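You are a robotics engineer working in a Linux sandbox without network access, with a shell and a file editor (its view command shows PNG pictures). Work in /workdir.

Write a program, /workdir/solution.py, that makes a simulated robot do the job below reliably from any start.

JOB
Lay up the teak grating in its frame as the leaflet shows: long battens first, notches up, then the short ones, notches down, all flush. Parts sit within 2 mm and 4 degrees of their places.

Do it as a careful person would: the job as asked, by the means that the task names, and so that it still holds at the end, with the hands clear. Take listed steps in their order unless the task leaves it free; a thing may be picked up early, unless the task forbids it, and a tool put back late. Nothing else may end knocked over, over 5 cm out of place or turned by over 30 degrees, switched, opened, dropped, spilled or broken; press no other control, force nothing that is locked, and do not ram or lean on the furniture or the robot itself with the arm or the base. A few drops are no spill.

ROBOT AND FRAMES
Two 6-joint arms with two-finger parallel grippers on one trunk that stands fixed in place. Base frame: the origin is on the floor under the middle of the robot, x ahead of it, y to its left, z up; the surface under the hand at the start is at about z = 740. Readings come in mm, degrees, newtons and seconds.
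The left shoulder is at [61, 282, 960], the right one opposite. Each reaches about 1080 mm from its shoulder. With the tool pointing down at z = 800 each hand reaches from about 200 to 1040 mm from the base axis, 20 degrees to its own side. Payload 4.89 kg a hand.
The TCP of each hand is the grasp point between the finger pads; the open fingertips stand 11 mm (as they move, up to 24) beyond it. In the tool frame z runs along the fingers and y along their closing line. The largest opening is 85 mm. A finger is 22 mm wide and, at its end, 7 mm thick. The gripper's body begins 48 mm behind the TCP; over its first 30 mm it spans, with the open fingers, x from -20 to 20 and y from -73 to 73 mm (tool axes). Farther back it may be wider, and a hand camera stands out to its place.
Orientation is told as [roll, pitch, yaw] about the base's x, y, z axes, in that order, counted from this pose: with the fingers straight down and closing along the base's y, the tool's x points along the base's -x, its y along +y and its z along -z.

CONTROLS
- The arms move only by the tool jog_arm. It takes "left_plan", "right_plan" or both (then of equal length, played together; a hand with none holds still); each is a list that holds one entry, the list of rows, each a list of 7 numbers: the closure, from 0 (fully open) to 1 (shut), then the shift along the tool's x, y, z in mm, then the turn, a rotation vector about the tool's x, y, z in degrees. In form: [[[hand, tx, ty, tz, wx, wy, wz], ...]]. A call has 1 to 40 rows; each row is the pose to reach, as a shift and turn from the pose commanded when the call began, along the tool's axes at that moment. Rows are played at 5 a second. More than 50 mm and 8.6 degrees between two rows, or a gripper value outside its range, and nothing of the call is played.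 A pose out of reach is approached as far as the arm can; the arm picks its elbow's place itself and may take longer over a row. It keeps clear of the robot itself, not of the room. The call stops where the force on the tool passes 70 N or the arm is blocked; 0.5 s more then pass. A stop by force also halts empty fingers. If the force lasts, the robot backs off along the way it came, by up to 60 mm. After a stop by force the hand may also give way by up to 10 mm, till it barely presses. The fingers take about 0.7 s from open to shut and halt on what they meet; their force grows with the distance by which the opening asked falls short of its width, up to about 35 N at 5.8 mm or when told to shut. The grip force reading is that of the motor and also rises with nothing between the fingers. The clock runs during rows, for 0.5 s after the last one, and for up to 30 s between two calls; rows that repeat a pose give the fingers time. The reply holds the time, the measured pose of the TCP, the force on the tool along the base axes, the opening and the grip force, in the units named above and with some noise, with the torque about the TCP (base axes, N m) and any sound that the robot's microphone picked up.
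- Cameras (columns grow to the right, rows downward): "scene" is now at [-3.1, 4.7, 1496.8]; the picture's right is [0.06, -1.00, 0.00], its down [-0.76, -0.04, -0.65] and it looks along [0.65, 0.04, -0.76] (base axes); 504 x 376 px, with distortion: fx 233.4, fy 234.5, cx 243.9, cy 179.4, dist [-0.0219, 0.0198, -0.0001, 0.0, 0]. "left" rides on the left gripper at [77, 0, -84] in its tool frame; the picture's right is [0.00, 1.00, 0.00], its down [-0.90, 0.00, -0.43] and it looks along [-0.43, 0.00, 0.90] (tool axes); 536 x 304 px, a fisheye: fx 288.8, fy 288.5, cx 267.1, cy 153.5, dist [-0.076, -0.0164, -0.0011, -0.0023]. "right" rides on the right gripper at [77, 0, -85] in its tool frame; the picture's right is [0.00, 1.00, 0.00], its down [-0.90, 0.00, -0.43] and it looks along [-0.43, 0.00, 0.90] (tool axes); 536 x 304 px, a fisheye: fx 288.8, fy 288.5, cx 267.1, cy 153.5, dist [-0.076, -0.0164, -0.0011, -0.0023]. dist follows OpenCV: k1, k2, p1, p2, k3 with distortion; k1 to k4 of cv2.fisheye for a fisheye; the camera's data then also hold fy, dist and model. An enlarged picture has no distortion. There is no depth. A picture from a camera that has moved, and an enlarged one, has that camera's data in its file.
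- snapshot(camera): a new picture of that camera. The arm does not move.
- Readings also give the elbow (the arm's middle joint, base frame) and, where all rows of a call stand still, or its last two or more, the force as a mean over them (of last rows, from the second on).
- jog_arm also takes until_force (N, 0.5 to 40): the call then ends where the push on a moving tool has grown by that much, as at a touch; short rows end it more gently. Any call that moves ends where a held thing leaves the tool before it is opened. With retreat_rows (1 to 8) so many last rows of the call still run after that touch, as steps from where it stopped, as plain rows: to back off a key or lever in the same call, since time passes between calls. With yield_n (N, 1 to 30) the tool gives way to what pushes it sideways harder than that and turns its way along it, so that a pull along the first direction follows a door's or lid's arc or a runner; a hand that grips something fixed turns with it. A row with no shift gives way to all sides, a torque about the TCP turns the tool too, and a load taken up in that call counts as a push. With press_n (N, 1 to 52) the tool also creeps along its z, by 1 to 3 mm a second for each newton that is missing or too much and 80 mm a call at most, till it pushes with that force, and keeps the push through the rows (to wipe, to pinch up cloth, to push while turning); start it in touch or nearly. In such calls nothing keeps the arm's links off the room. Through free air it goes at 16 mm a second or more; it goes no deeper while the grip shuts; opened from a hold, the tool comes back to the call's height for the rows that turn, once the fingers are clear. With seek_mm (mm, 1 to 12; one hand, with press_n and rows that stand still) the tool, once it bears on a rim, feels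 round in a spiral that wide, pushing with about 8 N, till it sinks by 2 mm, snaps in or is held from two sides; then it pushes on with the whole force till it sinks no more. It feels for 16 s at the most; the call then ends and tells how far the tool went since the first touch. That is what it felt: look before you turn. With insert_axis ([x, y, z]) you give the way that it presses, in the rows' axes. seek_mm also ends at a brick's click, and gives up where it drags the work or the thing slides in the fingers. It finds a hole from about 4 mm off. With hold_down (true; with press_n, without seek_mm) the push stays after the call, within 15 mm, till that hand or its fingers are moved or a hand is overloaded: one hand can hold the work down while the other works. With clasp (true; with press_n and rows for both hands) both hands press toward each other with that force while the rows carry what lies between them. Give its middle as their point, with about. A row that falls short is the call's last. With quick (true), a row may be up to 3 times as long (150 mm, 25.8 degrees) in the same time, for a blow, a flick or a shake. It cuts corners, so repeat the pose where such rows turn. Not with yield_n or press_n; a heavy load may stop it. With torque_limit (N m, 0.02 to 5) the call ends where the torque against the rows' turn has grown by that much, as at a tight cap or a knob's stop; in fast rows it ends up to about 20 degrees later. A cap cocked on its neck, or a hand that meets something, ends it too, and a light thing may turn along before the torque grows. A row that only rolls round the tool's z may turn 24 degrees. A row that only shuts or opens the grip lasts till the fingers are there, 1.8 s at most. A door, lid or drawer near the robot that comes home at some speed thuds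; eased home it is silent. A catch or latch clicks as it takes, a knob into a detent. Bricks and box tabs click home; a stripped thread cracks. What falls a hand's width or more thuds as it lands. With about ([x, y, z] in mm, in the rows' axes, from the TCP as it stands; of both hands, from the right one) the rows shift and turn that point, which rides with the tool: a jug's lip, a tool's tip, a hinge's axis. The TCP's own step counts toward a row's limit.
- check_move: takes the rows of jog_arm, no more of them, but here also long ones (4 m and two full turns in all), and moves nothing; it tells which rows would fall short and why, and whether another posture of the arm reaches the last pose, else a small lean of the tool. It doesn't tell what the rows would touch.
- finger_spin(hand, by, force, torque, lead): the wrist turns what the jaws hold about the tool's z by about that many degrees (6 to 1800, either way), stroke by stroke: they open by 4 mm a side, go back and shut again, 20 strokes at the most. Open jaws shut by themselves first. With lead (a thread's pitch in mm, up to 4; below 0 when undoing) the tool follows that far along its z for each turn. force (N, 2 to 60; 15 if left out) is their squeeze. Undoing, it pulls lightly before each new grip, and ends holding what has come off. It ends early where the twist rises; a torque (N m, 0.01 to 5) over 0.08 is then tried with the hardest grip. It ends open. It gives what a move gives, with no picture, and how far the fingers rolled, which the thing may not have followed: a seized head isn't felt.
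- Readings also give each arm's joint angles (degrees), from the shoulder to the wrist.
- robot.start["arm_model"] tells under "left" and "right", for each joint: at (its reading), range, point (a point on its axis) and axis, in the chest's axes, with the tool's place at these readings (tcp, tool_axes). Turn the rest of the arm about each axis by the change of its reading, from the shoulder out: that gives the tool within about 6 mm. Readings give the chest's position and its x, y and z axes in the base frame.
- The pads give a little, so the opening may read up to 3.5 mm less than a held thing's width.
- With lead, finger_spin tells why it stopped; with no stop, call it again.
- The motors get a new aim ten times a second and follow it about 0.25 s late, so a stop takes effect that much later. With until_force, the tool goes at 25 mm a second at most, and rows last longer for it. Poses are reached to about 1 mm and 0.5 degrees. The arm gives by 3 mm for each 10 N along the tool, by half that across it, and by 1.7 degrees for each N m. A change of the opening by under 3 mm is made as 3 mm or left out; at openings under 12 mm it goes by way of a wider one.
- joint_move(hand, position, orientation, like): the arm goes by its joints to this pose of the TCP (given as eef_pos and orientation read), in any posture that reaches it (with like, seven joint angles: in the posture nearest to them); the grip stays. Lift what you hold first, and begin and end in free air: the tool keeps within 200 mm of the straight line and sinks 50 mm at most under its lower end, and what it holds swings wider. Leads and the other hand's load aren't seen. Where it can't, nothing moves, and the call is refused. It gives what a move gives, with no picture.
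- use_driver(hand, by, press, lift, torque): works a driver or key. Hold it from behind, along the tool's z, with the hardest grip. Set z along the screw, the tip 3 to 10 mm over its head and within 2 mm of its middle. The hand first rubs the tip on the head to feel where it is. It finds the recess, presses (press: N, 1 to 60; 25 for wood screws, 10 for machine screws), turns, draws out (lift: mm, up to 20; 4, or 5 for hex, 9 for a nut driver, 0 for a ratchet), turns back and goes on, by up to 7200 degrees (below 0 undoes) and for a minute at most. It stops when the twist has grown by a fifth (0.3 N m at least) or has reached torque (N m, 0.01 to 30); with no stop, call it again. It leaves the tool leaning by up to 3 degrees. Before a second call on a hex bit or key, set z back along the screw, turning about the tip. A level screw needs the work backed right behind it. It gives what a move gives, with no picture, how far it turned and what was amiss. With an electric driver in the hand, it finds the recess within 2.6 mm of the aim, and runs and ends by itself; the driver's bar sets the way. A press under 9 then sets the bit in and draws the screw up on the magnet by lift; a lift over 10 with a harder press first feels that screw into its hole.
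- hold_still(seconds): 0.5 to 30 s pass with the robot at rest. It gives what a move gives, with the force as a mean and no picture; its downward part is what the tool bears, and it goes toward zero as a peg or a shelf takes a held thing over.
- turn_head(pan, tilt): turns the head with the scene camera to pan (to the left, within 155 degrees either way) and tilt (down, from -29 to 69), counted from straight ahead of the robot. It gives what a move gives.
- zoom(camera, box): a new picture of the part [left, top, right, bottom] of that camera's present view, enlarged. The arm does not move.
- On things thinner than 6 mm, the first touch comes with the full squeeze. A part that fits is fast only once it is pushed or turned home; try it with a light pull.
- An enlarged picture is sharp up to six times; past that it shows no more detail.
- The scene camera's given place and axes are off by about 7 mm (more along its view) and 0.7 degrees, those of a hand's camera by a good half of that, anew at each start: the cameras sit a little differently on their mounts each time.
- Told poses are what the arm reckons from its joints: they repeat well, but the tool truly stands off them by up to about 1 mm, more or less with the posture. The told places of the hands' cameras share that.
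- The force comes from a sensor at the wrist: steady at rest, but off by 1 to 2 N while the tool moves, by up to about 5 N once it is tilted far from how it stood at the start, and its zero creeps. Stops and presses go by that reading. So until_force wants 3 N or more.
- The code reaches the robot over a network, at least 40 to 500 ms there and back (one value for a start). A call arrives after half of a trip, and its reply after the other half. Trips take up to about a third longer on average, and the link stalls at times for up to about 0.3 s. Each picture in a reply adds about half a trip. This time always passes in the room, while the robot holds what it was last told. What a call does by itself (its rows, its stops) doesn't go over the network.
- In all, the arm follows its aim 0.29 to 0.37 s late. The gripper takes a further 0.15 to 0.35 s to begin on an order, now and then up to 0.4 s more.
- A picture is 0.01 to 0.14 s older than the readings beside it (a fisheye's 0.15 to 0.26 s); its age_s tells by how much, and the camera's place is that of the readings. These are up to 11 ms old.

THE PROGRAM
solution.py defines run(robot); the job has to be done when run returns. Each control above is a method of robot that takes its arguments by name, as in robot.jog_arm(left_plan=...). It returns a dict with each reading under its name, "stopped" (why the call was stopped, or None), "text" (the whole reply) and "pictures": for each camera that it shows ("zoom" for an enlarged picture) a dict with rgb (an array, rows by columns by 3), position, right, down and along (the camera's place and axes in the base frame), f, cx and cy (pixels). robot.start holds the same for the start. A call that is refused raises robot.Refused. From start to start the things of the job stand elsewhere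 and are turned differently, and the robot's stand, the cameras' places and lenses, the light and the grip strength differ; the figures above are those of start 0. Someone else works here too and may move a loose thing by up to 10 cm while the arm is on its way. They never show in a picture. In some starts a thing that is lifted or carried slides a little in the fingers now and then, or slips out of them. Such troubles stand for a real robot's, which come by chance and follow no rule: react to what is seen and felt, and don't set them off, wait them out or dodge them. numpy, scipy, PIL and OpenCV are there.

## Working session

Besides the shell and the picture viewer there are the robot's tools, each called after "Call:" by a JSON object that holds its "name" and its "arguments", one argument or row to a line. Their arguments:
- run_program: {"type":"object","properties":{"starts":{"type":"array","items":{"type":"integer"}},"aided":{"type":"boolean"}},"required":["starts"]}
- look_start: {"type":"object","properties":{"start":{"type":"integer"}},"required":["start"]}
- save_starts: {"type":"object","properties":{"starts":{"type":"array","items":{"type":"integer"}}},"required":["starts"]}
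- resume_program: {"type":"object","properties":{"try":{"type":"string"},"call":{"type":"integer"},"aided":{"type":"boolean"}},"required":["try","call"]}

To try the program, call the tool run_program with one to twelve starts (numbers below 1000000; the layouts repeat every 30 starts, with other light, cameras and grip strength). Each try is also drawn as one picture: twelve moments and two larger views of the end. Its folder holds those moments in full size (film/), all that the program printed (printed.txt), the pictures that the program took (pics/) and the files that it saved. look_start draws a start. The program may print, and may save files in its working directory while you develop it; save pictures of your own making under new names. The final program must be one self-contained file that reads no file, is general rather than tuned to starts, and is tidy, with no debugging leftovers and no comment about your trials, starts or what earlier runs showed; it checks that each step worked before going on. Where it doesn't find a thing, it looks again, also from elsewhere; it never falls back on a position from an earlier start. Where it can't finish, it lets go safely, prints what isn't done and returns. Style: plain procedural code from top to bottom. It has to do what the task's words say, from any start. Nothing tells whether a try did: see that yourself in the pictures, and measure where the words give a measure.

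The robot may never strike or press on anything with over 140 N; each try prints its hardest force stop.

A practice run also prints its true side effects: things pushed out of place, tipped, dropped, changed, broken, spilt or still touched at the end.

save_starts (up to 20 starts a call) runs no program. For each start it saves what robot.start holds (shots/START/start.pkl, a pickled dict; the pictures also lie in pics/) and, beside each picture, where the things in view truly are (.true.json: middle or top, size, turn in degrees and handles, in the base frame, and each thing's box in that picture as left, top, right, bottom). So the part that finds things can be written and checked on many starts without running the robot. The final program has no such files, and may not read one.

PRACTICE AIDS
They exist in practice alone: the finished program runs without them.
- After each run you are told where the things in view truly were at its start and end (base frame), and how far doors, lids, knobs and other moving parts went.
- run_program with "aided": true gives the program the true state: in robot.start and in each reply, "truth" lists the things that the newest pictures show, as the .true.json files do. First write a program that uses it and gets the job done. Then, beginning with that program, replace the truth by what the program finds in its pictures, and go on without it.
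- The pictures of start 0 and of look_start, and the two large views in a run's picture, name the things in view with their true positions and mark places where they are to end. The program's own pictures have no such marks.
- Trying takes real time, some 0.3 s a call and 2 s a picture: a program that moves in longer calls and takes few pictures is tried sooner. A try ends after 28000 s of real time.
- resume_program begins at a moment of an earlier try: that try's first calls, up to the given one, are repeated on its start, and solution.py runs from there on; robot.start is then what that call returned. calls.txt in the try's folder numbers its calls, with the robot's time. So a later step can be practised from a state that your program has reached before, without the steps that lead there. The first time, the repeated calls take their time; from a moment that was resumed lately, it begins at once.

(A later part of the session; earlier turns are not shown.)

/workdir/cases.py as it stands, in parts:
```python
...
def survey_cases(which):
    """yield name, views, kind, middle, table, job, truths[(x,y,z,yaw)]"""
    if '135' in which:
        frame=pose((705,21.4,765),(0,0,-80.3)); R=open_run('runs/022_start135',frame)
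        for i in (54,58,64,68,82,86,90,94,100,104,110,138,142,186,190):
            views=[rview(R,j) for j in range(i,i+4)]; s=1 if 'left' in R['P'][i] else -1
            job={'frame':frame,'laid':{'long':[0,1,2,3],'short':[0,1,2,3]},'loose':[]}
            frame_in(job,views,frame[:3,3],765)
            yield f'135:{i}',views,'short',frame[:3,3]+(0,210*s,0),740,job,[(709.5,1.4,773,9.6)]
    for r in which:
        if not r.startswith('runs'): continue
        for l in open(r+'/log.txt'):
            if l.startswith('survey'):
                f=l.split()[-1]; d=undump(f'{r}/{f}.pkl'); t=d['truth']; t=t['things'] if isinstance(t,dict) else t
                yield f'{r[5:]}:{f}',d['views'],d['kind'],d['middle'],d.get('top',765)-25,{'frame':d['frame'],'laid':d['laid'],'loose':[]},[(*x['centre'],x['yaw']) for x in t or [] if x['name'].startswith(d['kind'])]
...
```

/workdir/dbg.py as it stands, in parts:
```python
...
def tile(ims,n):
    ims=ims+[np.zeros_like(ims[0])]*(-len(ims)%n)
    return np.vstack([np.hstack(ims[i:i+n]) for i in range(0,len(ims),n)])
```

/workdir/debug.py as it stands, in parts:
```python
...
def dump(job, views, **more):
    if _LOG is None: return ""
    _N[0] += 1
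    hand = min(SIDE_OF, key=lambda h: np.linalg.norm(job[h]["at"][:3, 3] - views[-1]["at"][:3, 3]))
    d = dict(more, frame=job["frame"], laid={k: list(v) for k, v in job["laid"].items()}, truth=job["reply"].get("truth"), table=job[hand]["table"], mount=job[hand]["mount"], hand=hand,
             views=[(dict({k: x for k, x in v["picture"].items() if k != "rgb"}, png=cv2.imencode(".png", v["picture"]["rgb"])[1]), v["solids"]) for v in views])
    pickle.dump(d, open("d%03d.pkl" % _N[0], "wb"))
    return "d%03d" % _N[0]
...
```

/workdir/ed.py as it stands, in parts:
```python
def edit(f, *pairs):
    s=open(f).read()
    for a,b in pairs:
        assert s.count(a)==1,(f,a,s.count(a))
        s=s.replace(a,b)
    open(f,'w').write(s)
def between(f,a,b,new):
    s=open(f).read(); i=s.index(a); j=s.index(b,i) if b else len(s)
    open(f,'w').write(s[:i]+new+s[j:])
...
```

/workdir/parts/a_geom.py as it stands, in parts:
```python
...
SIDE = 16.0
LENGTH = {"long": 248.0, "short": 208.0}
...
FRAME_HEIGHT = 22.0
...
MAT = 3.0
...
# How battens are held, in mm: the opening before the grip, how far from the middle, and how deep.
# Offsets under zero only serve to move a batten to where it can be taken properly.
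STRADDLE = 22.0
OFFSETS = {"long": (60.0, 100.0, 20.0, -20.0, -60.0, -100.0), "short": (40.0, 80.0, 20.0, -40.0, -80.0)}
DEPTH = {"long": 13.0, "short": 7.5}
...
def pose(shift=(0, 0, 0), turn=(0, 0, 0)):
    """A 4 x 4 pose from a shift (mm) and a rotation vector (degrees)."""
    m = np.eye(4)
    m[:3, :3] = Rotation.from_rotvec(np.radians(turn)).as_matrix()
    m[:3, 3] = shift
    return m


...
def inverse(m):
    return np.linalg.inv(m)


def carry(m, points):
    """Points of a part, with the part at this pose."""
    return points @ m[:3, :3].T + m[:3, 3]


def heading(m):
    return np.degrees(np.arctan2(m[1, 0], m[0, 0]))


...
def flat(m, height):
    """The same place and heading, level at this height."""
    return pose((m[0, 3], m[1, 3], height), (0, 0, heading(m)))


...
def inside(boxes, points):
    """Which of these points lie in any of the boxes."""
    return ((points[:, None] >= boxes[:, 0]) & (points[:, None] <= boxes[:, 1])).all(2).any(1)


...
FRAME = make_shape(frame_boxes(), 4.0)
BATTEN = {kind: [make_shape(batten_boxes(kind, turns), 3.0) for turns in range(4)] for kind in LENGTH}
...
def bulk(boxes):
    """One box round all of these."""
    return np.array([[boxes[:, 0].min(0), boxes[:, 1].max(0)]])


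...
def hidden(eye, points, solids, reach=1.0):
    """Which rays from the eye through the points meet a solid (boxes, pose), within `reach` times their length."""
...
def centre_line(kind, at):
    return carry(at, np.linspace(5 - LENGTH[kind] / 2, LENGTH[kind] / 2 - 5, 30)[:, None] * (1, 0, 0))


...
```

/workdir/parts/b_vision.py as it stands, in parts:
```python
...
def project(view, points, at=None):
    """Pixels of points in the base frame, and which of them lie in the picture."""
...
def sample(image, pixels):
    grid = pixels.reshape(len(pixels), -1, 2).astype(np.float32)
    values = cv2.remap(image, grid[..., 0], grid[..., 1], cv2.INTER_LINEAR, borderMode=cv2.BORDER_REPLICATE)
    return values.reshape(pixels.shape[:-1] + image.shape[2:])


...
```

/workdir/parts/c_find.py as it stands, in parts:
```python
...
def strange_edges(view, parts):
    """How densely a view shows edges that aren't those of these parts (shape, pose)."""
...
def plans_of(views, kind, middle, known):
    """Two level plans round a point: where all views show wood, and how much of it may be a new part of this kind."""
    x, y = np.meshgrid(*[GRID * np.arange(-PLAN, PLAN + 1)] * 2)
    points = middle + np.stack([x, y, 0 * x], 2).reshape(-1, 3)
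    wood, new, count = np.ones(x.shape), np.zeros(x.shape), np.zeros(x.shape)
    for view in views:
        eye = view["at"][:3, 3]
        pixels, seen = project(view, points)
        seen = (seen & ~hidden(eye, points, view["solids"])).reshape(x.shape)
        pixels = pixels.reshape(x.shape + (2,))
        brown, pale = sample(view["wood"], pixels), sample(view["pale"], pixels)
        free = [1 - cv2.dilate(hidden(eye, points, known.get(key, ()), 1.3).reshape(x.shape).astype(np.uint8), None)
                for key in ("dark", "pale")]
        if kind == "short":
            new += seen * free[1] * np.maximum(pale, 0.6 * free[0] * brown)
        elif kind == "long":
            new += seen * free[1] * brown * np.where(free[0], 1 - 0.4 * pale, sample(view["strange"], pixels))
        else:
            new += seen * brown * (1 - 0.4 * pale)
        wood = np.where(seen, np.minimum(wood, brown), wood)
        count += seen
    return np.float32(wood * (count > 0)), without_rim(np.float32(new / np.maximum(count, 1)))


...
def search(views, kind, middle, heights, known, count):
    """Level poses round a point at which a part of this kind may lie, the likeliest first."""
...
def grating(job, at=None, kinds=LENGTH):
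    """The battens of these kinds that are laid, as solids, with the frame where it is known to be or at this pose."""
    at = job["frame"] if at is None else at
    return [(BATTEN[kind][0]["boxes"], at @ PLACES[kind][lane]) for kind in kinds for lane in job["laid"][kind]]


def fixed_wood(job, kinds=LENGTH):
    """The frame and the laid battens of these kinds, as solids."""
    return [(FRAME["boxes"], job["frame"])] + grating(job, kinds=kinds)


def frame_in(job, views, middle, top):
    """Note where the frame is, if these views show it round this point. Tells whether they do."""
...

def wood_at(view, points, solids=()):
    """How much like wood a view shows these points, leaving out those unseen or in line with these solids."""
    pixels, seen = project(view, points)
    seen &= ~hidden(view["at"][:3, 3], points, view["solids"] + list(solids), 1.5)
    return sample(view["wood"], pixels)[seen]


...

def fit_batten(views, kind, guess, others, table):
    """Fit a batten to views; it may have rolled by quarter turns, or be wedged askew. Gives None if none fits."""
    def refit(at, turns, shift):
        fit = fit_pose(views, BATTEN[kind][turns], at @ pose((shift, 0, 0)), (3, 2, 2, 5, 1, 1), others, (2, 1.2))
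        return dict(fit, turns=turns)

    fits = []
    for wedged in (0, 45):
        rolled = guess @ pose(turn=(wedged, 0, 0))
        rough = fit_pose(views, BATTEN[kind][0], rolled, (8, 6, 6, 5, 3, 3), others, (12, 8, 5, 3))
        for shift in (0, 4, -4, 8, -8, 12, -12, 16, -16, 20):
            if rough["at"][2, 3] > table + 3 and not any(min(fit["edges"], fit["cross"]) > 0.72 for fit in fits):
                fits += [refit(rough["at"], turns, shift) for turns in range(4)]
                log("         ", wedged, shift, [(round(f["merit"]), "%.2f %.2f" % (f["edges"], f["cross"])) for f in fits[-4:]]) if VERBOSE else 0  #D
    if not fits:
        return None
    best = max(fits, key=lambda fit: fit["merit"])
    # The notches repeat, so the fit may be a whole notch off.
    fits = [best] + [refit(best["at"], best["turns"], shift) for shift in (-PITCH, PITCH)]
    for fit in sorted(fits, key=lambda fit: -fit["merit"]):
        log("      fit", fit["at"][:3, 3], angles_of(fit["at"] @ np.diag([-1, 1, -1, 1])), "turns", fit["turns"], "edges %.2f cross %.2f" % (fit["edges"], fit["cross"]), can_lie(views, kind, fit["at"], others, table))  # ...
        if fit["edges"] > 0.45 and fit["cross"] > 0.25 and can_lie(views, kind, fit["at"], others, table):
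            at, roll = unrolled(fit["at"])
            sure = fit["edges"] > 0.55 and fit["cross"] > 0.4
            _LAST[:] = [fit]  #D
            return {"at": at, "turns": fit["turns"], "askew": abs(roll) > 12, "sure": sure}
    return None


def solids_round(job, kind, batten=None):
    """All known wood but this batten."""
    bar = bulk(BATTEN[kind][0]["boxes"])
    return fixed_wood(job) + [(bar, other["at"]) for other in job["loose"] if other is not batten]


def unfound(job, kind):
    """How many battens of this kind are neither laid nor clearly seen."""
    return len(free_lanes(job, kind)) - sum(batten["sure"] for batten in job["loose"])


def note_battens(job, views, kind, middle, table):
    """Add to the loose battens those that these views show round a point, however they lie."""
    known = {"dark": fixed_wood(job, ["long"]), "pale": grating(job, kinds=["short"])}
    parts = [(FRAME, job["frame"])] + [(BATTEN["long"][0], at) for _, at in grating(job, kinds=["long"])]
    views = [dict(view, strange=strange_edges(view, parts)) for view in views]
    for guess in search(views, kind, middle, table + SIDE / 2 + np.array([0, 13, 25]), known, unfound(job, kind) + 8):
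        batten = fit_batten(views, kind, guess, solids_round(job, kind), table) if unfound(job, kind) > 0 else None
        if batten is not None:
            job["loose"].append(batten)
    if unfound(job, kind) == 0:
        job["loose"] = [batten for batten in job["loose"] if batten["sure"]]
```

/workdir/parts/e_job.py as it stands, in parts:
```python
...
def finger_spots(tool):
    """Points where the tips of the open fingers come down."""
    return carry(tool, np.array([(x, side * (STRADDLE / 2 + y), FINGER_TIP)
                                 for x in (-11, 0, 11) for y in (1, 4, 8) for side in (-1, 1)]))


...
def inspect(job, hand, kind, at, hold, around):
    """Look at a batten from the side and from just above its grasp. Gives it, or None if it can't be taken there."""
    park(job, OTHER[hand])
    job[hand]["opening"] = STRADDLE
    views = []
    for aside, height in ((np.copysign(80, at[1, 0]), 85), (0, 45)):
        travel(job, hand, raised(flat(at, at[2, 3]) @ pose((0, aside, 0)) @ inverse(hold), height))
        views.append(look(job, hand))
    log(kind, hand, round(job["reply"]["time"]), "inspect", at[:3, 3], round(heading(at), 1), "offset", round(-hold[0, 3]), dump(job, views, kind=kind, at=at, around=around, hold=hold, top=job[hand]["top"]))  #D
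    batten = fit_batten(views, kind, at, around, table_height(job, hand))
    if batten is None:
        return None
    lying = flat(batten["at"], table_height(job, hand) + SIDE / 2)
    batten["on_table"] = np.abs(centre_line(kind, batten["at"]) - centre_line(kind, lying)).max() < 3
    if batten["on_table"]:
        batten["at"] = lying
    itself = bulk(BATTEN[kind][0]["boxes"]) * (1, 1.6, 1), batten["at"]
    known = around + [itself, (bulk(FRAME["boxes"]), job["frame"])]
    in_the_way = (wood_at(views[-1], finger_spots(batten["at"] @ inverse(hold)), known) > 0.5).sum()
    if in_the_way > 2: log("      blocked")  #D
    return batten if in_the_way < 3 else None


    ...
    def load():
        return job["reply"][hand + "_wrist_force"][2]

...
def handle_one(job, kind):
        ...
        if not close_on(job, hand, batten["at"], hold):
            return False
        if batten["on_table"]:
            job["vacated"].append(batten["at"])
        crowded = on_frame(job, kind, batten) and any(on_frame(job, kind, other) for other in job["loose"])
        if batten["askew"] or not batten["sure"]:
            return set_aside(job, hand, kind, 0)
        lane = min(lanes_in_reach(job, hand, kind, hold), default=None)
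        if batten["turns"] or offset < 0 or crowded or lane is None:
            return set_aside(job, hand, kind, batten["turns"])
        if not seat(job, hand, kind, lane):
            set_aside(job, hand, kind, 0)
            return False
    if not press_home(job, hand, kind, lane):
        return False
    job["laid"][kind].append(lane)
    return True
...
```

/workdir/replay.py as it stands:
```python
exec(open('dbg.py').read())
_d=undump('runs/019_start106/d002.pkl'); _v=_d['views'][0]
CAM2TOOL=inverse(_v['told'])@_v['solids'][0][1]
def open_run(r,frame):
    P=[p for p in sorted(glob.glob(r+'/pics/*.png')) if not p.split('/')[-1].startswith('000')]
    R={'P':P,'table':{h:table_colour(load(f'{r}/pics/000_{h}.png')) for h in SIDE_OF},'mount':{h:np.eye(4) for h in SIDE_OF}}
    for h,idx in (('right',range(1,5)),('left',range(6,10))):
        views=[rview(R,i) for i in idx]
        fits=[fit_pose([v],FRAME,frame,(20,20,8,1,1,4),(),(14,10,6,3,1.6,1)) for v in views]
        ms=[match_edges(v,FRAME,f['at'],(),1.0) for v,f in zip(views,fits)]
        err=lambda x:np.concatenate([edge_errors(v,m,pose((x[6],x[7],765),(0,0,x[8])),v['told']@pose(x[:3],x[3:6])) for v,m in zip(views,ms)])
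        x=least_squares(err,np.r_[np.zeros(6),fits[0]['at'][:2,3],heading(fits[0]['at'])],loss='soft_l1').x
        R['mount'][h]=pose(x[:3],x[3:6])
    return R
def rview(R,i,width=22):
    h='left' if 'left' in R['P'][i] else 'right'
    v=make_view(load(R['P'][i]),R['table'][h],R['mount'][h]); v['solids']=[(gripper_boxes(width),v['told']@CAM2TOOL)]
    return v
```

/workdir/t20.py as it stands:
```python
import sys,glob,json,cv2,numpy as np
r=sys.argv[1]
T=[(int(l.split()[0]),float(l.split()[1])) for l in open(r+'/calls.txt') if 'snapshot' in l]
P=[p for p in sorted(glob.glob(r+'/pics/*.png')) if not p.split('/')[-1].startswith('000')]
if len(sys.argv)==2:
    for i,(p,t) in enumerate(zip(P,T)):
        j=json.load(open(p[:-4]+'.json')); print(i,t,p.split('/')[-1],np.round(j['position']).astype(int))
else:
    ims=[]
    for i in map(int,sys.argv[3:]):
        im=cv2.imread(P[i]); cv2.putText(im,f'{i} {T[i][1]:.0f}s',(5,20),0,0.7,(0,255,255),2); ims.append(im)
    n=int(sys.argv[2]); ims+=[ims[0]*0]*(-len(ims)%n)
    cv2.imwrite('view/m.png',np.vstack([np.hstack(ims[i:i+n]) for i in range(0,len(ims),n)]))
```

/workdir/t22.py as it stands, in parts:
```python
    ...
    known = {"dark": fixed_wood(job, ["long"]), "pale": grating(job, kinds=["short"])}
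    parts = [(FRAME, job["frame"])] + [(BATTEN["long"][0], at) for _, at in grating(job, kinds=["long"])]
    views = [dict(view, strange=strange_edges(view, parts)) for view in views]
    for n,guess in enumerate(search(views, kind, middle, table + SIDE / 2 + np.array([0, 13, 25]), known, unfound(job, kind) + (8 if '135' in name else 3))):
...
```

View /workdir/view/m.png

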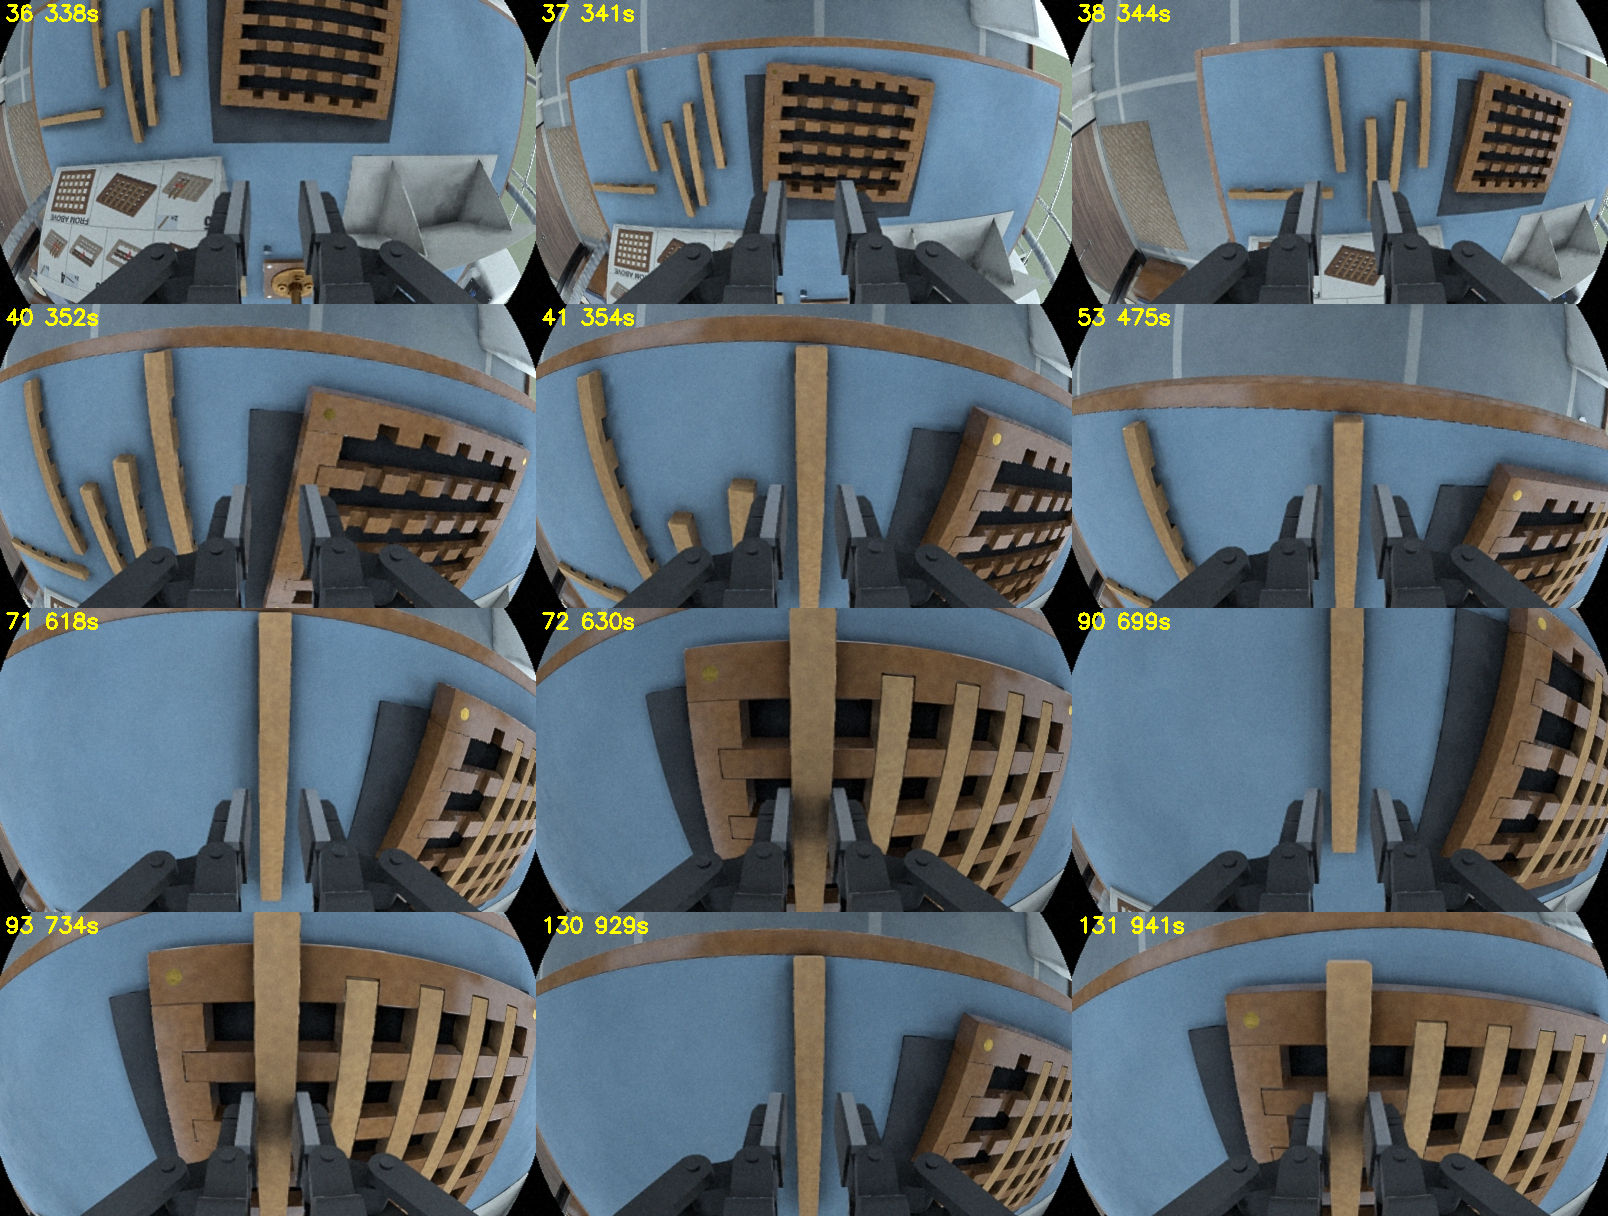

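```bash
cd /workdir && cat dbg.py ed.py build.py && cat > t24.py <<'EOF'
exec(open('replay.py').read())
frame=pose((568,108,765),(0,0,-95)); R=open_run('runs/022_start131',frame)
job={'frame':frame,'laid':{'long':[0,1,2,3],'short':[]},'loose':[]}
frame_in(job,[rview(R,j) for j in range(36,40)],frame[:3,3],765)
for i in (40,52,64,77,83,98,106,121):
    views=[rview(R,i),rview(R,i+1)]
    b=fit_batten(views,'short',pose((521,-122,748),(0,0,3.5)),fixed_wood(job),740)
    print(i,b and (b['at'][:3,3],b['turns'],b['sure']))
EOF
python build.py && python t24.py; python t22.py 135
```

```text
import json,cv2,numpy as np,glob,pickle,sys,time
OFFLINE=True
exec(''.join(open(f).read() for f in sorted(glob.glob('parts/[a-z]_*.py')))+open('debug.py').read())
def load(png):
    p=json.load(open(png[:-4]+'.json')); p['rgb']=cv2.imread(png)[...,::-1].copy(); return p
def undump(f):
    d=pickle.load(open(f,'rb'))
    d['views']=[make_view(dict(p,rgb=cv2.imdecode(p['png'],1)),d['table'],d['mount'],s) for p,s in d['views']]
    return d
def draw(view,items,sc=2,im=None):
    if im is None: im=cv2.resize(view['picture']['rgb'][...,::-1],None,fx=sc,fy=sc,interpolation=cv2.INTER_CUBIC)
    for shape,at,others in items:
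        m=match_edges(view,shape,at,others,1.0)
        for q,o,ol,s in zip(m['pixel'],m['offset'],m['outline'],m['scale']):
            col=(0,0,255) if not abs(o)<max(0.6,0.8/s) else ((0,255,0) if ol else (255,255,0))
            cv2.circle(im,(int((q[0]+.5)*sc*4-2),int((q[1]+.5)*sc*4-2)),4,col,-1,shift=2)
    return im
def tile(ims,n):
    ims=ims+[np.zeros_like(ims[0])]*(-len(ims)%n)
    return np.vstack([np.hstack(ims[i:i+n]) for i in range(0,len(ims),n)])
def edit(f, *pairs):
    s=open(f).read()
    for a,b in pairs:
        assert s.count(a)==1,(f,a,s.count(a))
        s=s.replace(a,b)
    open(f,'w').write(s)
def between(f,a,b,new):
    s=open(f).read(); i=s.index(a); j=s.index(b,i) if b else len(s)
    open(f,'w').write(s[:i]+new+s[j:])
A,B,C,D,E=('parts/'+n+'.py' for n in ('a_geom','b_vision','c_find','d_motion','e_job'))
import glob,sys,re
src=''.join(open(f).read() for f in sorted(glob.glob('parts/[a-z]_*.py')))
if len(sys.argv)>1 and sys.argv[1]=='final':
    src=''.join(l for l in src.splitlines(True) if not l.rstrip().endswith('#D'))
    src=re.sub(r'\n\n\n+(    )',r'\n\n\1',src)
else:
    src+=open('debug.py').read()
    for f in sys.argv[1:]: src+=open(f).read()
open('solution.py','w').write(src)
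compile(src,'solution.py','exec')
print(len(src.splitlines()),'lines')
1208 lines
      peak 0.85 [570.78 104.8  754.  ] 86
      peak 0.42 [573.77 106.35 754.  ] 74
      peak 0.35 [571.39 105.45 754.  ] 98
   frame_in [569.16 107.49 763.36] -94.8 0.82
      fit [ 521.5  -120.24  748.22] [-0.35 -0.16  3.49] turns 0 edges 0.98 cross 0.92 False
      fit [ 480.91 -122.67  748.12] [-0.09 -0.13  3.49] turns 0 edges 0.79 cross 0.36 False
      fit [ 560.94 -117.81  748.42] [-0.16 -0.28  3.49] turns 0 edges 0.84 cross 0.12 False
40 None
      fit [ 521.37 -120.28  748.72] [-0.51 -0.18  3.55] turns 0 edges 0.97 cross 0.91 False
      fit [ 481.42 -122.7   748.8 ] [-0.15 -0.26  3.54] turns 0 edges 0.67 cross 0.12 False
      fit [ 561.38 -117.85  748.8 ] [-1.01 -0.33  3.57] turns 0 edges 0.75 cross 0.04 False
52 None
      fit [ 521.47 -120.19  748.34] [-0.53 -0.24  3.49] turns 0 edges 0.98 cross 0.92 False
      fit [ 481.15 -122.62  748.15] [-0.31 -0.2   3.47] turns 0 edges 0.79 cross 0.43 False
      fit [ 562.03 -117.7   748.51] [-0.39 -0.32  3.5 ] turns 0 edges 0.83 cross 0.15 False
64 None
      fit [ 521.45 -119.96  748.58] [-0.71 -0.18  3.51] turns 0 edges 0.99 cross 1.00 False
      fit [ 481.19 -122.41  748.53] [-0.54 -0.36  3.5 ] turns 0 edges 0.67 cross 0.08 False
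      fit [ 560.63 -117.62  748.63] [-1.2  -0.24  3.51] turns 0 edges 0.78 cross 0.08 False
77 None
      fit [ 521.8  -119.95  747.55] [ 0.06 -0.25  3.48] turns 0 edges 0.98 cross 0.88 False
      fit [ 481.04 -122.41  747.38] [ 0.21 -0.35  3.49] turns 0 edges 0.78 cross 0.43 False
      fit [ 561.87 -117.47  747.93] [ 0.45 -0.44  3.47] turns 0 edges 0.82 cross 0.12 False
83 None
      fit [ 520.59 -119.2   748.62] [-0.43 -0.59  3.07] turns 0 edges 0.96 cross 0.79 False
      fit [ 479.99 -121.32  748.42] [ 0.04 -0.63  3.05] turns 0 edges 0.67 cross 0.04 False
      fit [ 560.47 -117.13  749.21] [-0.74 -0.85  3.04] turns 0 edges 0.75 cross 0.04 False
98 None
      fit [ 520.87 -118.73  747.2 ] [-0.41 -0.12  2.89] turns 0 edges 0.96 cross 0.79 False
      fit [ 480.1  -120.76  747.15] [-0.19 -0.11  2.87] turns 0 edges 0.78 cross 0.43 False
      fit [ 560.4  -116.72  747.56] [-0.2  -0.36  2.89] turns 0 edges 0.84 cross 0.12 False
106 None
      fit [ 521.33 -117.76  748.4 ] [-0.56 -0.34  2.13] turns 0 edges 0.96 cross 0.82 False
      fit [ 480.69 -119.24  748.31] [-0.3  -0.5   2.13] turns 0 edges 0.67 cross 0.08 False
      fit [ 561.28 -116.26  748.82] [-0.51 -0.56  2.15] turns 0 edges 0.76 cross 0.04 False
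121 None
135:58 1 short FALSE on 0.47 0.69  159 pale 0.64 [709.   5. 771.] 4 t 2  [0. 4. 5.]
135:58 2 short TRUE  on 0.66 0.86  410 pale 0.91 [710.  -0. 773.] 12 t 1  [0. 2. 2.]
135:68 1 MISS [717.7    6.74 773.  ] [8.98 3.9  5.6 ]
135:68 2 short TRUE  on 0.64 0.72  380 pale 0.93 [710.   0. 775.] 11 t 1  [1. 2. 1.]
135:90 6 short FALSE off 0.47 0.33   58 pale 0.03 [ 955. -464.  749.] 122 t 3 askew [164. 500.  68.]
135:104 1 MISS [714.71   6.53 773.  ] [5.99 4.19 5.6 ]
135:104 2 short FALSE on 0.57 0.73  321 pale 0.87 [710.   1. 774.] 13 t 1  [0. 1. 3.]
```

```bash
cd /workdir && cat > e1.py <<'EOF'
exec(open('ed.py').read())
edit(A,
("# Offsets under zero only serve to move a batten to where it can be taken properly.",
 "# Offsets of zero or less only serve to move a batten to where it can be taken properly."),
('"short": (40.0, 80.0, 20.0, -40.0, -80.0)','"short": (40.0, 80.0, 0.0, -40.0, -80.0)'))

between(C,'def wood_at(','def fit_batten(','''def shown_at(views, key, points, solids=()):
    """How far views show "wood" or "pale" wood at points, leaving out those unseen or in line with these solids."""
    values = []
    for view in views:
        pixels, seen = project(view, points)
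        seen &= ~hidden(view["at"][:3, 3], points, view["solids"] + list(solids), 1.5)
        values.extend(sample(view[key], pixels)[seen])
    return np.array(values)


def can_lie(views, kind, at, others, table):
    """Whether a batten could lie so: not in the table or other wood, with its colour up to its ends and no farther."""
    line = centre_line(kind, at)
    buried = max(inside(boxes, carry(inverse(m), line + (0, 0, 2))).sum() for boxes, m in others)
    pale = shown_at(views, "pale", line)
    if line[:, 2].min() < table + 3 or buried > 1 or len(pale) == 0:
        return False
    if pale.mean() < 0.2 if kind == "short" else pale.mean() > 0.5:
        return False
    if any((shown_at(views, "wood", end) < 0.5).sum() > len(views) / 2 for end in (line[:2], line[-2:])):
        return False
    known = [(bulk(boxes) + [[-4], [4]], m) for boxes, m in others]
    onward = np.arange(2, 9)[:, None] * (line[1] - line[0])
    beyond = [shown_at(views, "wood", points, known) for points in (line[0] - onward, line[-1] + onward)]
    beyond = np.concatenate(beyond)
    return len(beyond) < 2 * len(onward) or beyond.min() < 0.5


''')
edit(C,
('''        if kind == "short":
            new += seen * free[1] * np.maximum(pale, 0.6 * free[0] * brown)
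        elif kind == "long":
            new += seen * free[1] * brown * np.where(free[0], 1 - 0.4 * pale, sample(view["strange"], pixels))
''','''        if kind == "short":
            new += seen * np.where(free[1], np.maximum(pale, 0.6 * free[0] * brown),
                                   pale * sample(view["strange"], pixels))
        elif kind == "long":
            new += seen * free[1] * brown * np.where(free[0], 1 - 0.4 * pale, sample(view["strange"], pixels))
'''),
('''    parts = [(FRAME, job["frame"])] + [(BATTEN["long"][0], at) for _, at in grating(job, kinds=["long"])]
''','''    parts = [(FRAME, job["frame"])] + [(BATTEN[laid][0], at) for laid in LENGTH for _, at in grating(job, kinds=[laid])]
'''))
edit(E,
('''(wood_at(views[-1], finger_spots(batten["at"] @ inverse(hold)), known) > 0.5).sum()''',
 '''(shown_at(views[-1:], "wood", finger_spots(batten["at"] @ inverse(hold)), known) > 0.5).sum()'''),
('offset < 0 or','offset <= 0 or'))
EOF
cp -r parts parts_v3b; python e1.py
sed -i 's/^    parts = .*/    parts = [(FRAME, job["frame"])] + [(BATTEN[laid][0], at) for laid in LENGTH for _, at in grating(job, kinds=[laid])]/' t22.py
sed -i 's/(709.5,1.4,773,9.6)/(709.7,0.3,773,11.5)/' cases.py
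python t24.py | grep -v fit; time python t22.py 135; cat t17.py
```

```text
      peak 0.85 [570.78 104.8  754.  ] 86
      peak 0.42 [573.77 106.35 754.  ] 74
      peak 0.35 [571.39 105.45 754.  ] 98
   frame_in [569.16 107.49 763.36] -94.8 0.82
40 (array([ 521.5 , -120.24,  748.22]), 0, np.True_)
52 (array([ 521.37, -120.28,  748.72]), 0, np.True_)
64 (array([ 521.47, -120.19,  748.34]), 0, np.True_)
77 (array([ 521.45, -119.96,  748.58]), 0, np.True_)
83 (array([ 521.8 , -119.95,  747.55]), 0, np.True_)
98 (array([ 520.59, -119.2 ,  748.62]), 0, np.True_)
106 (array([ 520.87, -118.73,  747.2 ]), 0, np.True_)
121 (array([ 521.33, -117.76,  748.4 ]), 0, np.True_)
135:58 1 short FALSE on 0.47 0.69  159 pale 0.64 [709.   5. 771.] 4 t 2  [0. 5. 7.]
135:58 2 short TRUE  on 0.66 0.86  410 pale 0.91 [710.  -0. 773.] 12 t 1  [0. 1. 0.]
135:64 1 short FALSE on 0.45 0.43  109 pale 0.83 [710.  -9. 764.] 19 t 1  [ 1. 13.  8.]
135:68 3 short TRUE  on 0.64 0.72  380 pale 0.93 [710.   0. 775.] 11 t 1  [0. 2. 1.]
135:104 4 short TRUE  on 0.57 0.73  321 pale 0.87 [710.   1. 774.] 13 t 1  [0. 1. 2.]
exec(open('dbg.py').read())
QUIET=True
import re,os
for r in sys.argv[1:]:
    L=open(r+'/log.txt').read().splitlines()
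    for i,l in enumerate(L):
        if l.startswith('survey'):
            f=l.split()[-1]; old=[x for x in L[i:] if x.strip().startswith('found')][0].strip()[:12]
            try: d=undump(f'{r}/{f}.pkl')
            except Exception as e: print(r,f,'ERR',e); continue
            kind=d['kind']; job={'frame':d['frame'],'laid':d['laid'],'loose':[]}
            t0=time.time(); note_battens(job,d['views'],kind,d['middle'],d.get('top',765)-25)
            print(r,f,kind,l.split()[2],'| old',old,'| new sure',sum(b['sure'] for b in job['loose']),'unsure',[b['at'][:3,3].round() for b in job['loose'] if not b['sure']],'of',len(free_lanes(job,kind)),round(time.time()-t0,1),flush=True)
real	7m23.873s
user	7m31.398s
sys	0m0.277s
```

```bash
cd /workdir && cat > t25.py <<'EOF'
exec(open('cases.py').read())
ims=[]
for n,(name,views,kind,middle,table,job,truths) in enumerate(survey_cases(['135'])):
    if n not in (0,1,2,4,6,8): continue
    known = {"dark": fixed_wood(job, ["long"]), "pale": grating(job, kinds=["short"])}
    parts = [(FRAME, job["frame"])] + [(BATTEN[laid][0], at) for laid in LENGTH for _, at in grating(job, kinds=[laid])]
    views = [dict(view, strange=strange_edges(view, parts)) for view in views]
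    w,p=plans_of(views,kind,np.r_[job['frame'][:2,3],773],known)
    c=lambda a:cv2.resize(np.uint8(255*np.clip(a[85:215,85:215],0,1)),None,fx=3,fy=3)
    ims+=[cv2.cvtColor(np.vstack([c(w),c(p)]),cv2.COLOR_GRAY2BGR)]
    print(name)
    if n==0: cv2.imwrite('view/n.png',np.hstack([cv2.resize(views[1]['picture']['rgb'][40:260,150:400,::-1],None,fx=3,fy=3,interpolation=cv2.INTER_CUBIC),cv2.cvtColor(cv2.resize(np.uint8(255*views[1]['strange'][40:260,150:400]),None,fx=3,fy=3),cv2.COLOR_GRAY2BGR)]))
    if n==8: break
cv2.imwrite('view/m.png',tile(ims[:4],4))
EOF
python t25.py | grep -v peak
```

```text
   frame_in [705.36  20.59 764.7 ] -80.4 0.81
135:54
   frame_in [704.99  20.73 764.92] -80.4 0.74
135:58
   frame_in [705.35  20.86 764.38] -80.4 0.79
135:64
   frame_in [705.06  20.62 765.7 ] -80.4 0.69
   frame_in [705.29  21.12 764.28] -80.4 0.8
135:82
   frame_in [704.82  20.55 764.91] -80.4 0.71
   frame_in [705.01  21.01 764.77] -80.4 0.74
135:90
   frame_in [704.91  20.79 764.89] -80.3 0.72
   frame_in [705.62  20.89 764.46] -80.3 0.75
135:100
```

View /workdir/view/m.png

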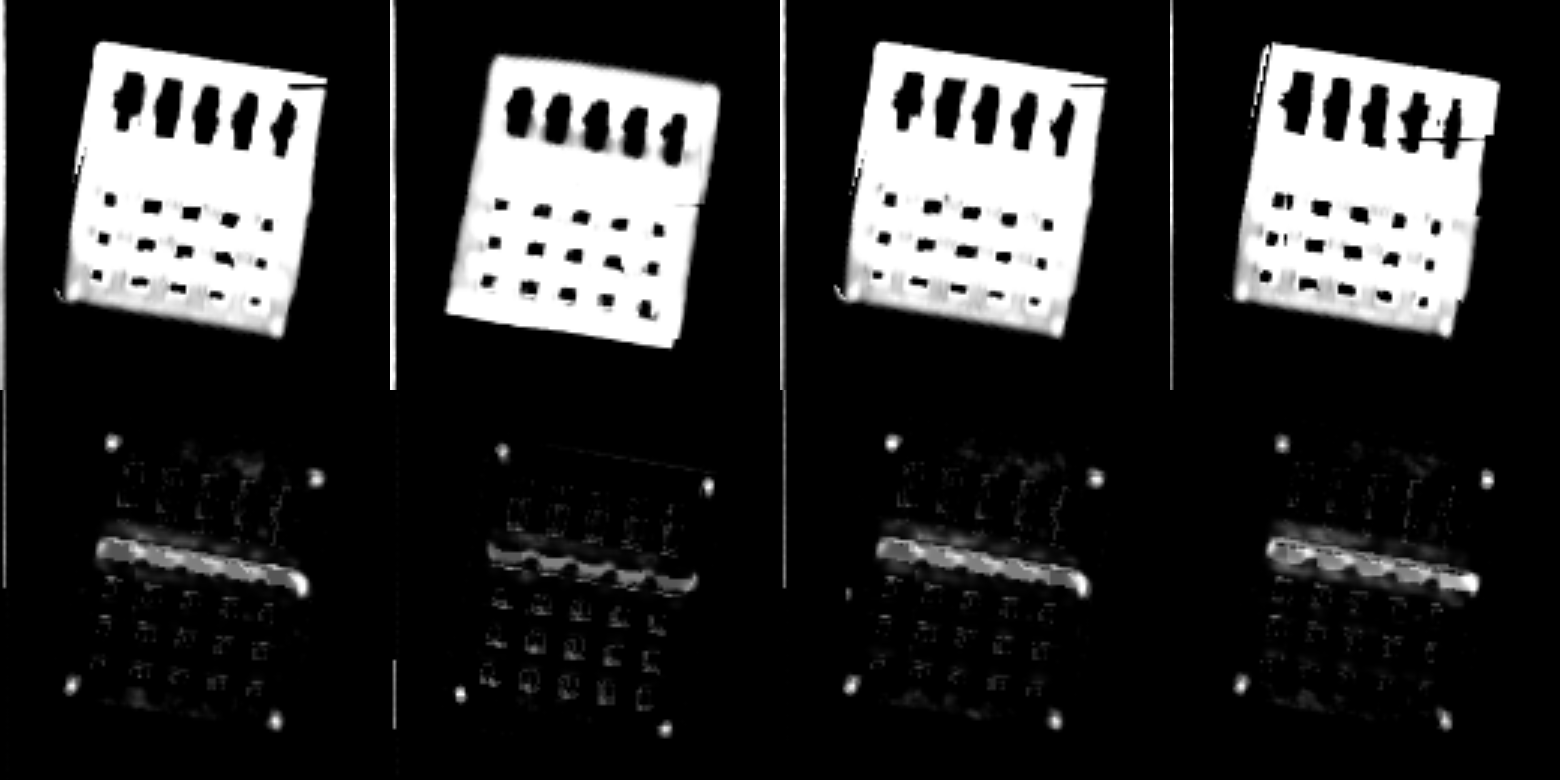

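View /workdir/view/n.png

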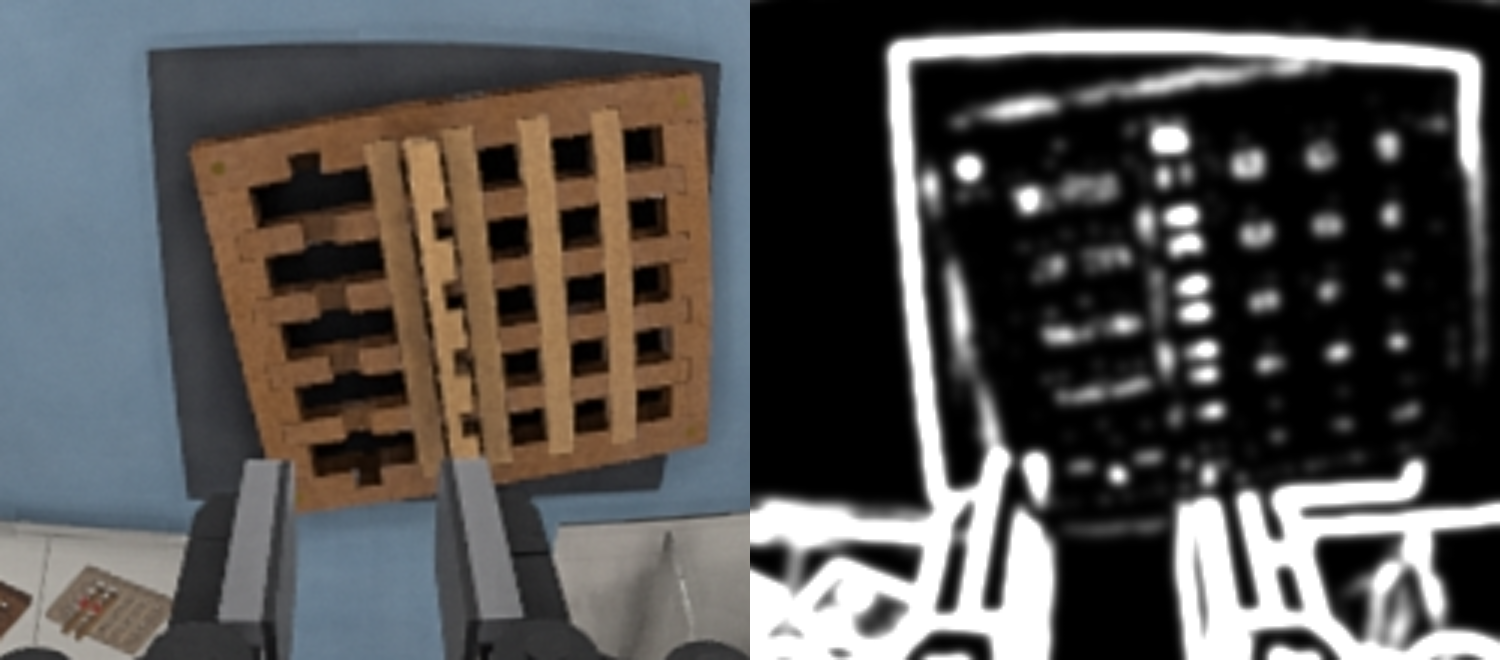

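```bash
cd /workdir && cat > t26.py <<'EOF'
exec(open('cases.py').read())
QUIET=True
import pickle
out=[]
for n,(name,views,kind,middle,table,job,truths) in enumerate(survey_cases(['135'])):
    known = {"dark": fixed_wood(job, ["long"]), "pale": grating(job, kinds=["short"])}
    parts = [(FRAME, job["frame"])] + [(BATTEN[laid][0], at) for laid in LENGTH for _, at in grating(job, kinds=[laid])]
    views = [dict(view, strange=strange_edges(view, parts)) for view in views]
    gs=search(views, kind, middle, table + SIDE / 2 + np.array([0, 13, 25]), known, 5)
    print(name,[(g[:3,3].round().tolist(),round(heading(g))) for g in gs[:3]],flush=True)
    out.append((name,views,kind,table,job,truths,gs))
    if n==8: break
pickle.dump(out,open('/tmp/c135.pkl','wb'))
EOF
python t26.py | grep -v peak; nproc
```

```text
135:54 [([715.0, -1.0, 761.0], 10), ([726.0, -2.0, 761.0], 20), ([699.0, 6.0, 748.0], 0)]
135:58 [([713.0, -5.0, 748.0], 10), ([715.0, 7.0, 773.0], 4), ([696.0, 1.0, 773.0], 16)]
135:64 [([715.0, -1.0, 761.0], 10), ([726.0, -2.0, 761.0], 20), ([690.0, 3.0, 748.0], 0)]
135:68 [([716.0, -4.0, 748.0], 10), ([507.0, -135.0, 761.0], 90), ([718.0, 7.0, 773.0], 4)]
135:82 [([720.0, -0.0, 761.0], 10), ([726.0, -2.0, 761.0], 20), ([717.0, 9.0, 761.0], 0)]
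135:86 [([718.0, 2.0, 761.0], 10), ([729.0, -7.0, 748.0], 18), ([723.0, 9.0, 761.0], 0)]
135:90 [([718.0, 1.0, 761.0], 8), ([721.0, -6.0, 761.0], 16), ([720.0, 12.0, 773.0], 0)]
135:94 [([716.0, -0.0, 761.0], 8), ([721.0, -3.0, 748.0], 18), ([726.0, 6.0, 761.0], 0)]
135:100 [([715.0, -1.0, 761.0], 10), ([688.0, -2.0, 748.0], 18), ([690.0, 3.0, 748.0], 0)]
2
```

```bash
cd /workdir && cat > e2.py <<'EOF'
exec(open('ed.py').read())
edit(C,
('''def can_lie(views''','''def buried(kind, at, solids):
    """What share of a batten's length runs through these solids."""
    line = centre_line(kind, at) + (0, 0, 2)
    return np.any([inside(boxes, carry(inverse(m), line)) for boxes, m in solids], 0).mean()


def can_lie(views'''),
('''    buried = max(inside(boxes, carry(inverse(m), line + (0, 0, 2))).sum() for boxes, m in others)
''',''),
('buried > 1 or','buried(kind, at, others) > 0.05 or'),
('''        batten = fit_batten(views, kind, guess, solids_round(job, kind), table) if unfound(job, kind) > 0 else None
''','''        if buried(kind, guess, fixed_wood(job)) > 0.25:
            guess = flat(guess, heights[-1])
        batten = fit_batten(views, kind, guess, solids_round(job, kind), table) if unfound(job, kind) > 0 else None
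'''),
('''    for guess in search(views, kind, middle, table + SIDE / 2 + np.array([0, 13, 25]), known, unfound(job, kind) + 8):
''','''    heights = table + SIDE / 2 + (MAT + FRAME_HEIGHT) * np.array([0, 0.5, 1])
    for guess in search(views, kind, middle, heights, known, unfound(job, kind) + 8):
'''))
EOF
python e2.py; cat > t27.py <<'EOF'
exec(open('cases.py').read())
QUIET=True
for name,views,kind,table,job,truths,gs in pickle.load(open('/tmp/c135.pkl','rb')):
    g=gs[0]; bu=buried(kind,g,fixed_wood(job))
    t0=time.time(); b=fit_batten(views,kind,flat(g,773),fixed_wood(job),table)
    print(name,round(bu,2),b and (b['at'][:3,3],round(heading(b['at']),1),b['turns'],b['sure'],round(_LAST[0]['edges'],2),round(_LAST[0]['cross'],2)),round(time.time()-t0,1),flush=True)
EOF
python t27.py
```

```text
135:54 0.4 (array([709.92,   0.4 , 772.77]), np.float64(9.5), 1, np.True_, np.float64(0.7), np.float64(0.79)) 3.7
135:58 0.47 (array([711.07,  -3.18, 769.65]), np.float64(10.9), 1, np.True_, np.float64(0.6), np.float64(0.83)) 3.8
135:64 0.4 (array([710.31,   0.43, 772.45]), np.float64(9.5), 1, np.True_, np.float64(0.7), np.float64(0.76)) 3.9
135:68 0.4 (array([709.97,  -1.56, 772.99]), np.float64(10.4), 1, np.True_, np.float64(0.6), np.float64(0.73)) 3.9
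135:82 0.43 None 4.5
135:86 0.47 (array([709.25,   1.94, 769.78]), np.float64(9.5), 0, np.True_, np.float64(0.56), np.float64(0.49)) 4.3
135:90 0.43 (array([709.76,   0.29, 770.62]), np.float64(9.1), 1, np.True_, np.float64(0.6), np.float64(0.58)) 3.6
135:94 0.4 (array([709.8 ,   0.71, 773.7 ]), np.float64(9.5), 1, np.True_, np.float64(0.73), np.float64(0.79)) 0.7
135:100 0.4 (array([711.77,  -1.21, 771.53]), np.float64(9.7), 1, np.True_, np.float64(0.76), np.float64(0.57)) 3.8
```

```bash
cd /workdir && python t20.py runs/022_start135 | awk '$0 !~ /1[0-9][0-9][0-9]\]$/' | sed -n 28,100p
```

```text
39 (190, 371.9) 226_right.png [ 493 -337  904]
40 (197, 385.7) 234_right.png [564  -3 892]
41 (213, 424.2) 252_right.png [ 600 -293  944]
42 (215, 426.2) 254_right.png [ 602 -373  903]
43 (222, 438.0) 261_right.png [569 -42 891]
44 (236, 471.0) 277_right.png [ 642 -537  941]
45 (238, 472.9) 279_right.png [ 708 -584  901]
50 (256, 503.6) 298_right.png [ 555 -185  944]
51 (258, 505.5) 300_right.png [ 592 -256  905]
52 (270, 527.9) 313_left.png [581  60 967]
53 (272, 529.7) 315_left.png [594 -19 927]
62 (293, 610.5) 338_right.png [549  75 966]
63 (295, 612.2) 340_right.png [554  -5 926]
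72 (314, 683.1) 360_left.png [540  41 968]
73 (316, 684.9) 363_left.png [559 -36 928]
98 (373, 914.5) 424_right.png [ 822 -401  940]
99 (375, 916.5) 426_right.png [ 889 -359  902]
108 (394, 989.2) 446_left.png [578  51 968]
109 (396, 991.0) 448_left.png [598 -27 927]
118 (417, 1068.6) 470_right.png [ 427 -603  952]
119 (419, 1070.5) 472_right.png [ 507 -602  912]
128 (438, 1149.1) 492_left.png [598  55 969]
129 (440, 1150.9) 494_left.png [618 -22 929]
146 (479, 1309.1) 535_right.png [ 424 -373  963]
147 (481, 1311.1) 537_right.png [ 504 -372  922]
156 (501, 1388.8) 558_right.png [ 427 -361  952]
157 (503, 1390.8) 560_right.png [ 506 -361  912]
166 (523, 1461.2) 581_right.png [590  81 967]
167 (525, 1462.9) 583_right.png [592   1 927]
176 (545, 1535.5) 604_right.png [ 753 -111  956]
177 (547, 1537.5) 606_right.png [832 -99 916]
194 (590, 1699.0) 651_left.png [656  70 969]
195 (592, 1700.8) 653_left.png [676  -6 929]
196 (615, 1745.9) 676_right.png [ 507 -132  944]
197 (617, 1747.9) 678_right.png [ 507 -213  903]
198 (624, 1758.4) 685_right.png [537 -90 891]
```

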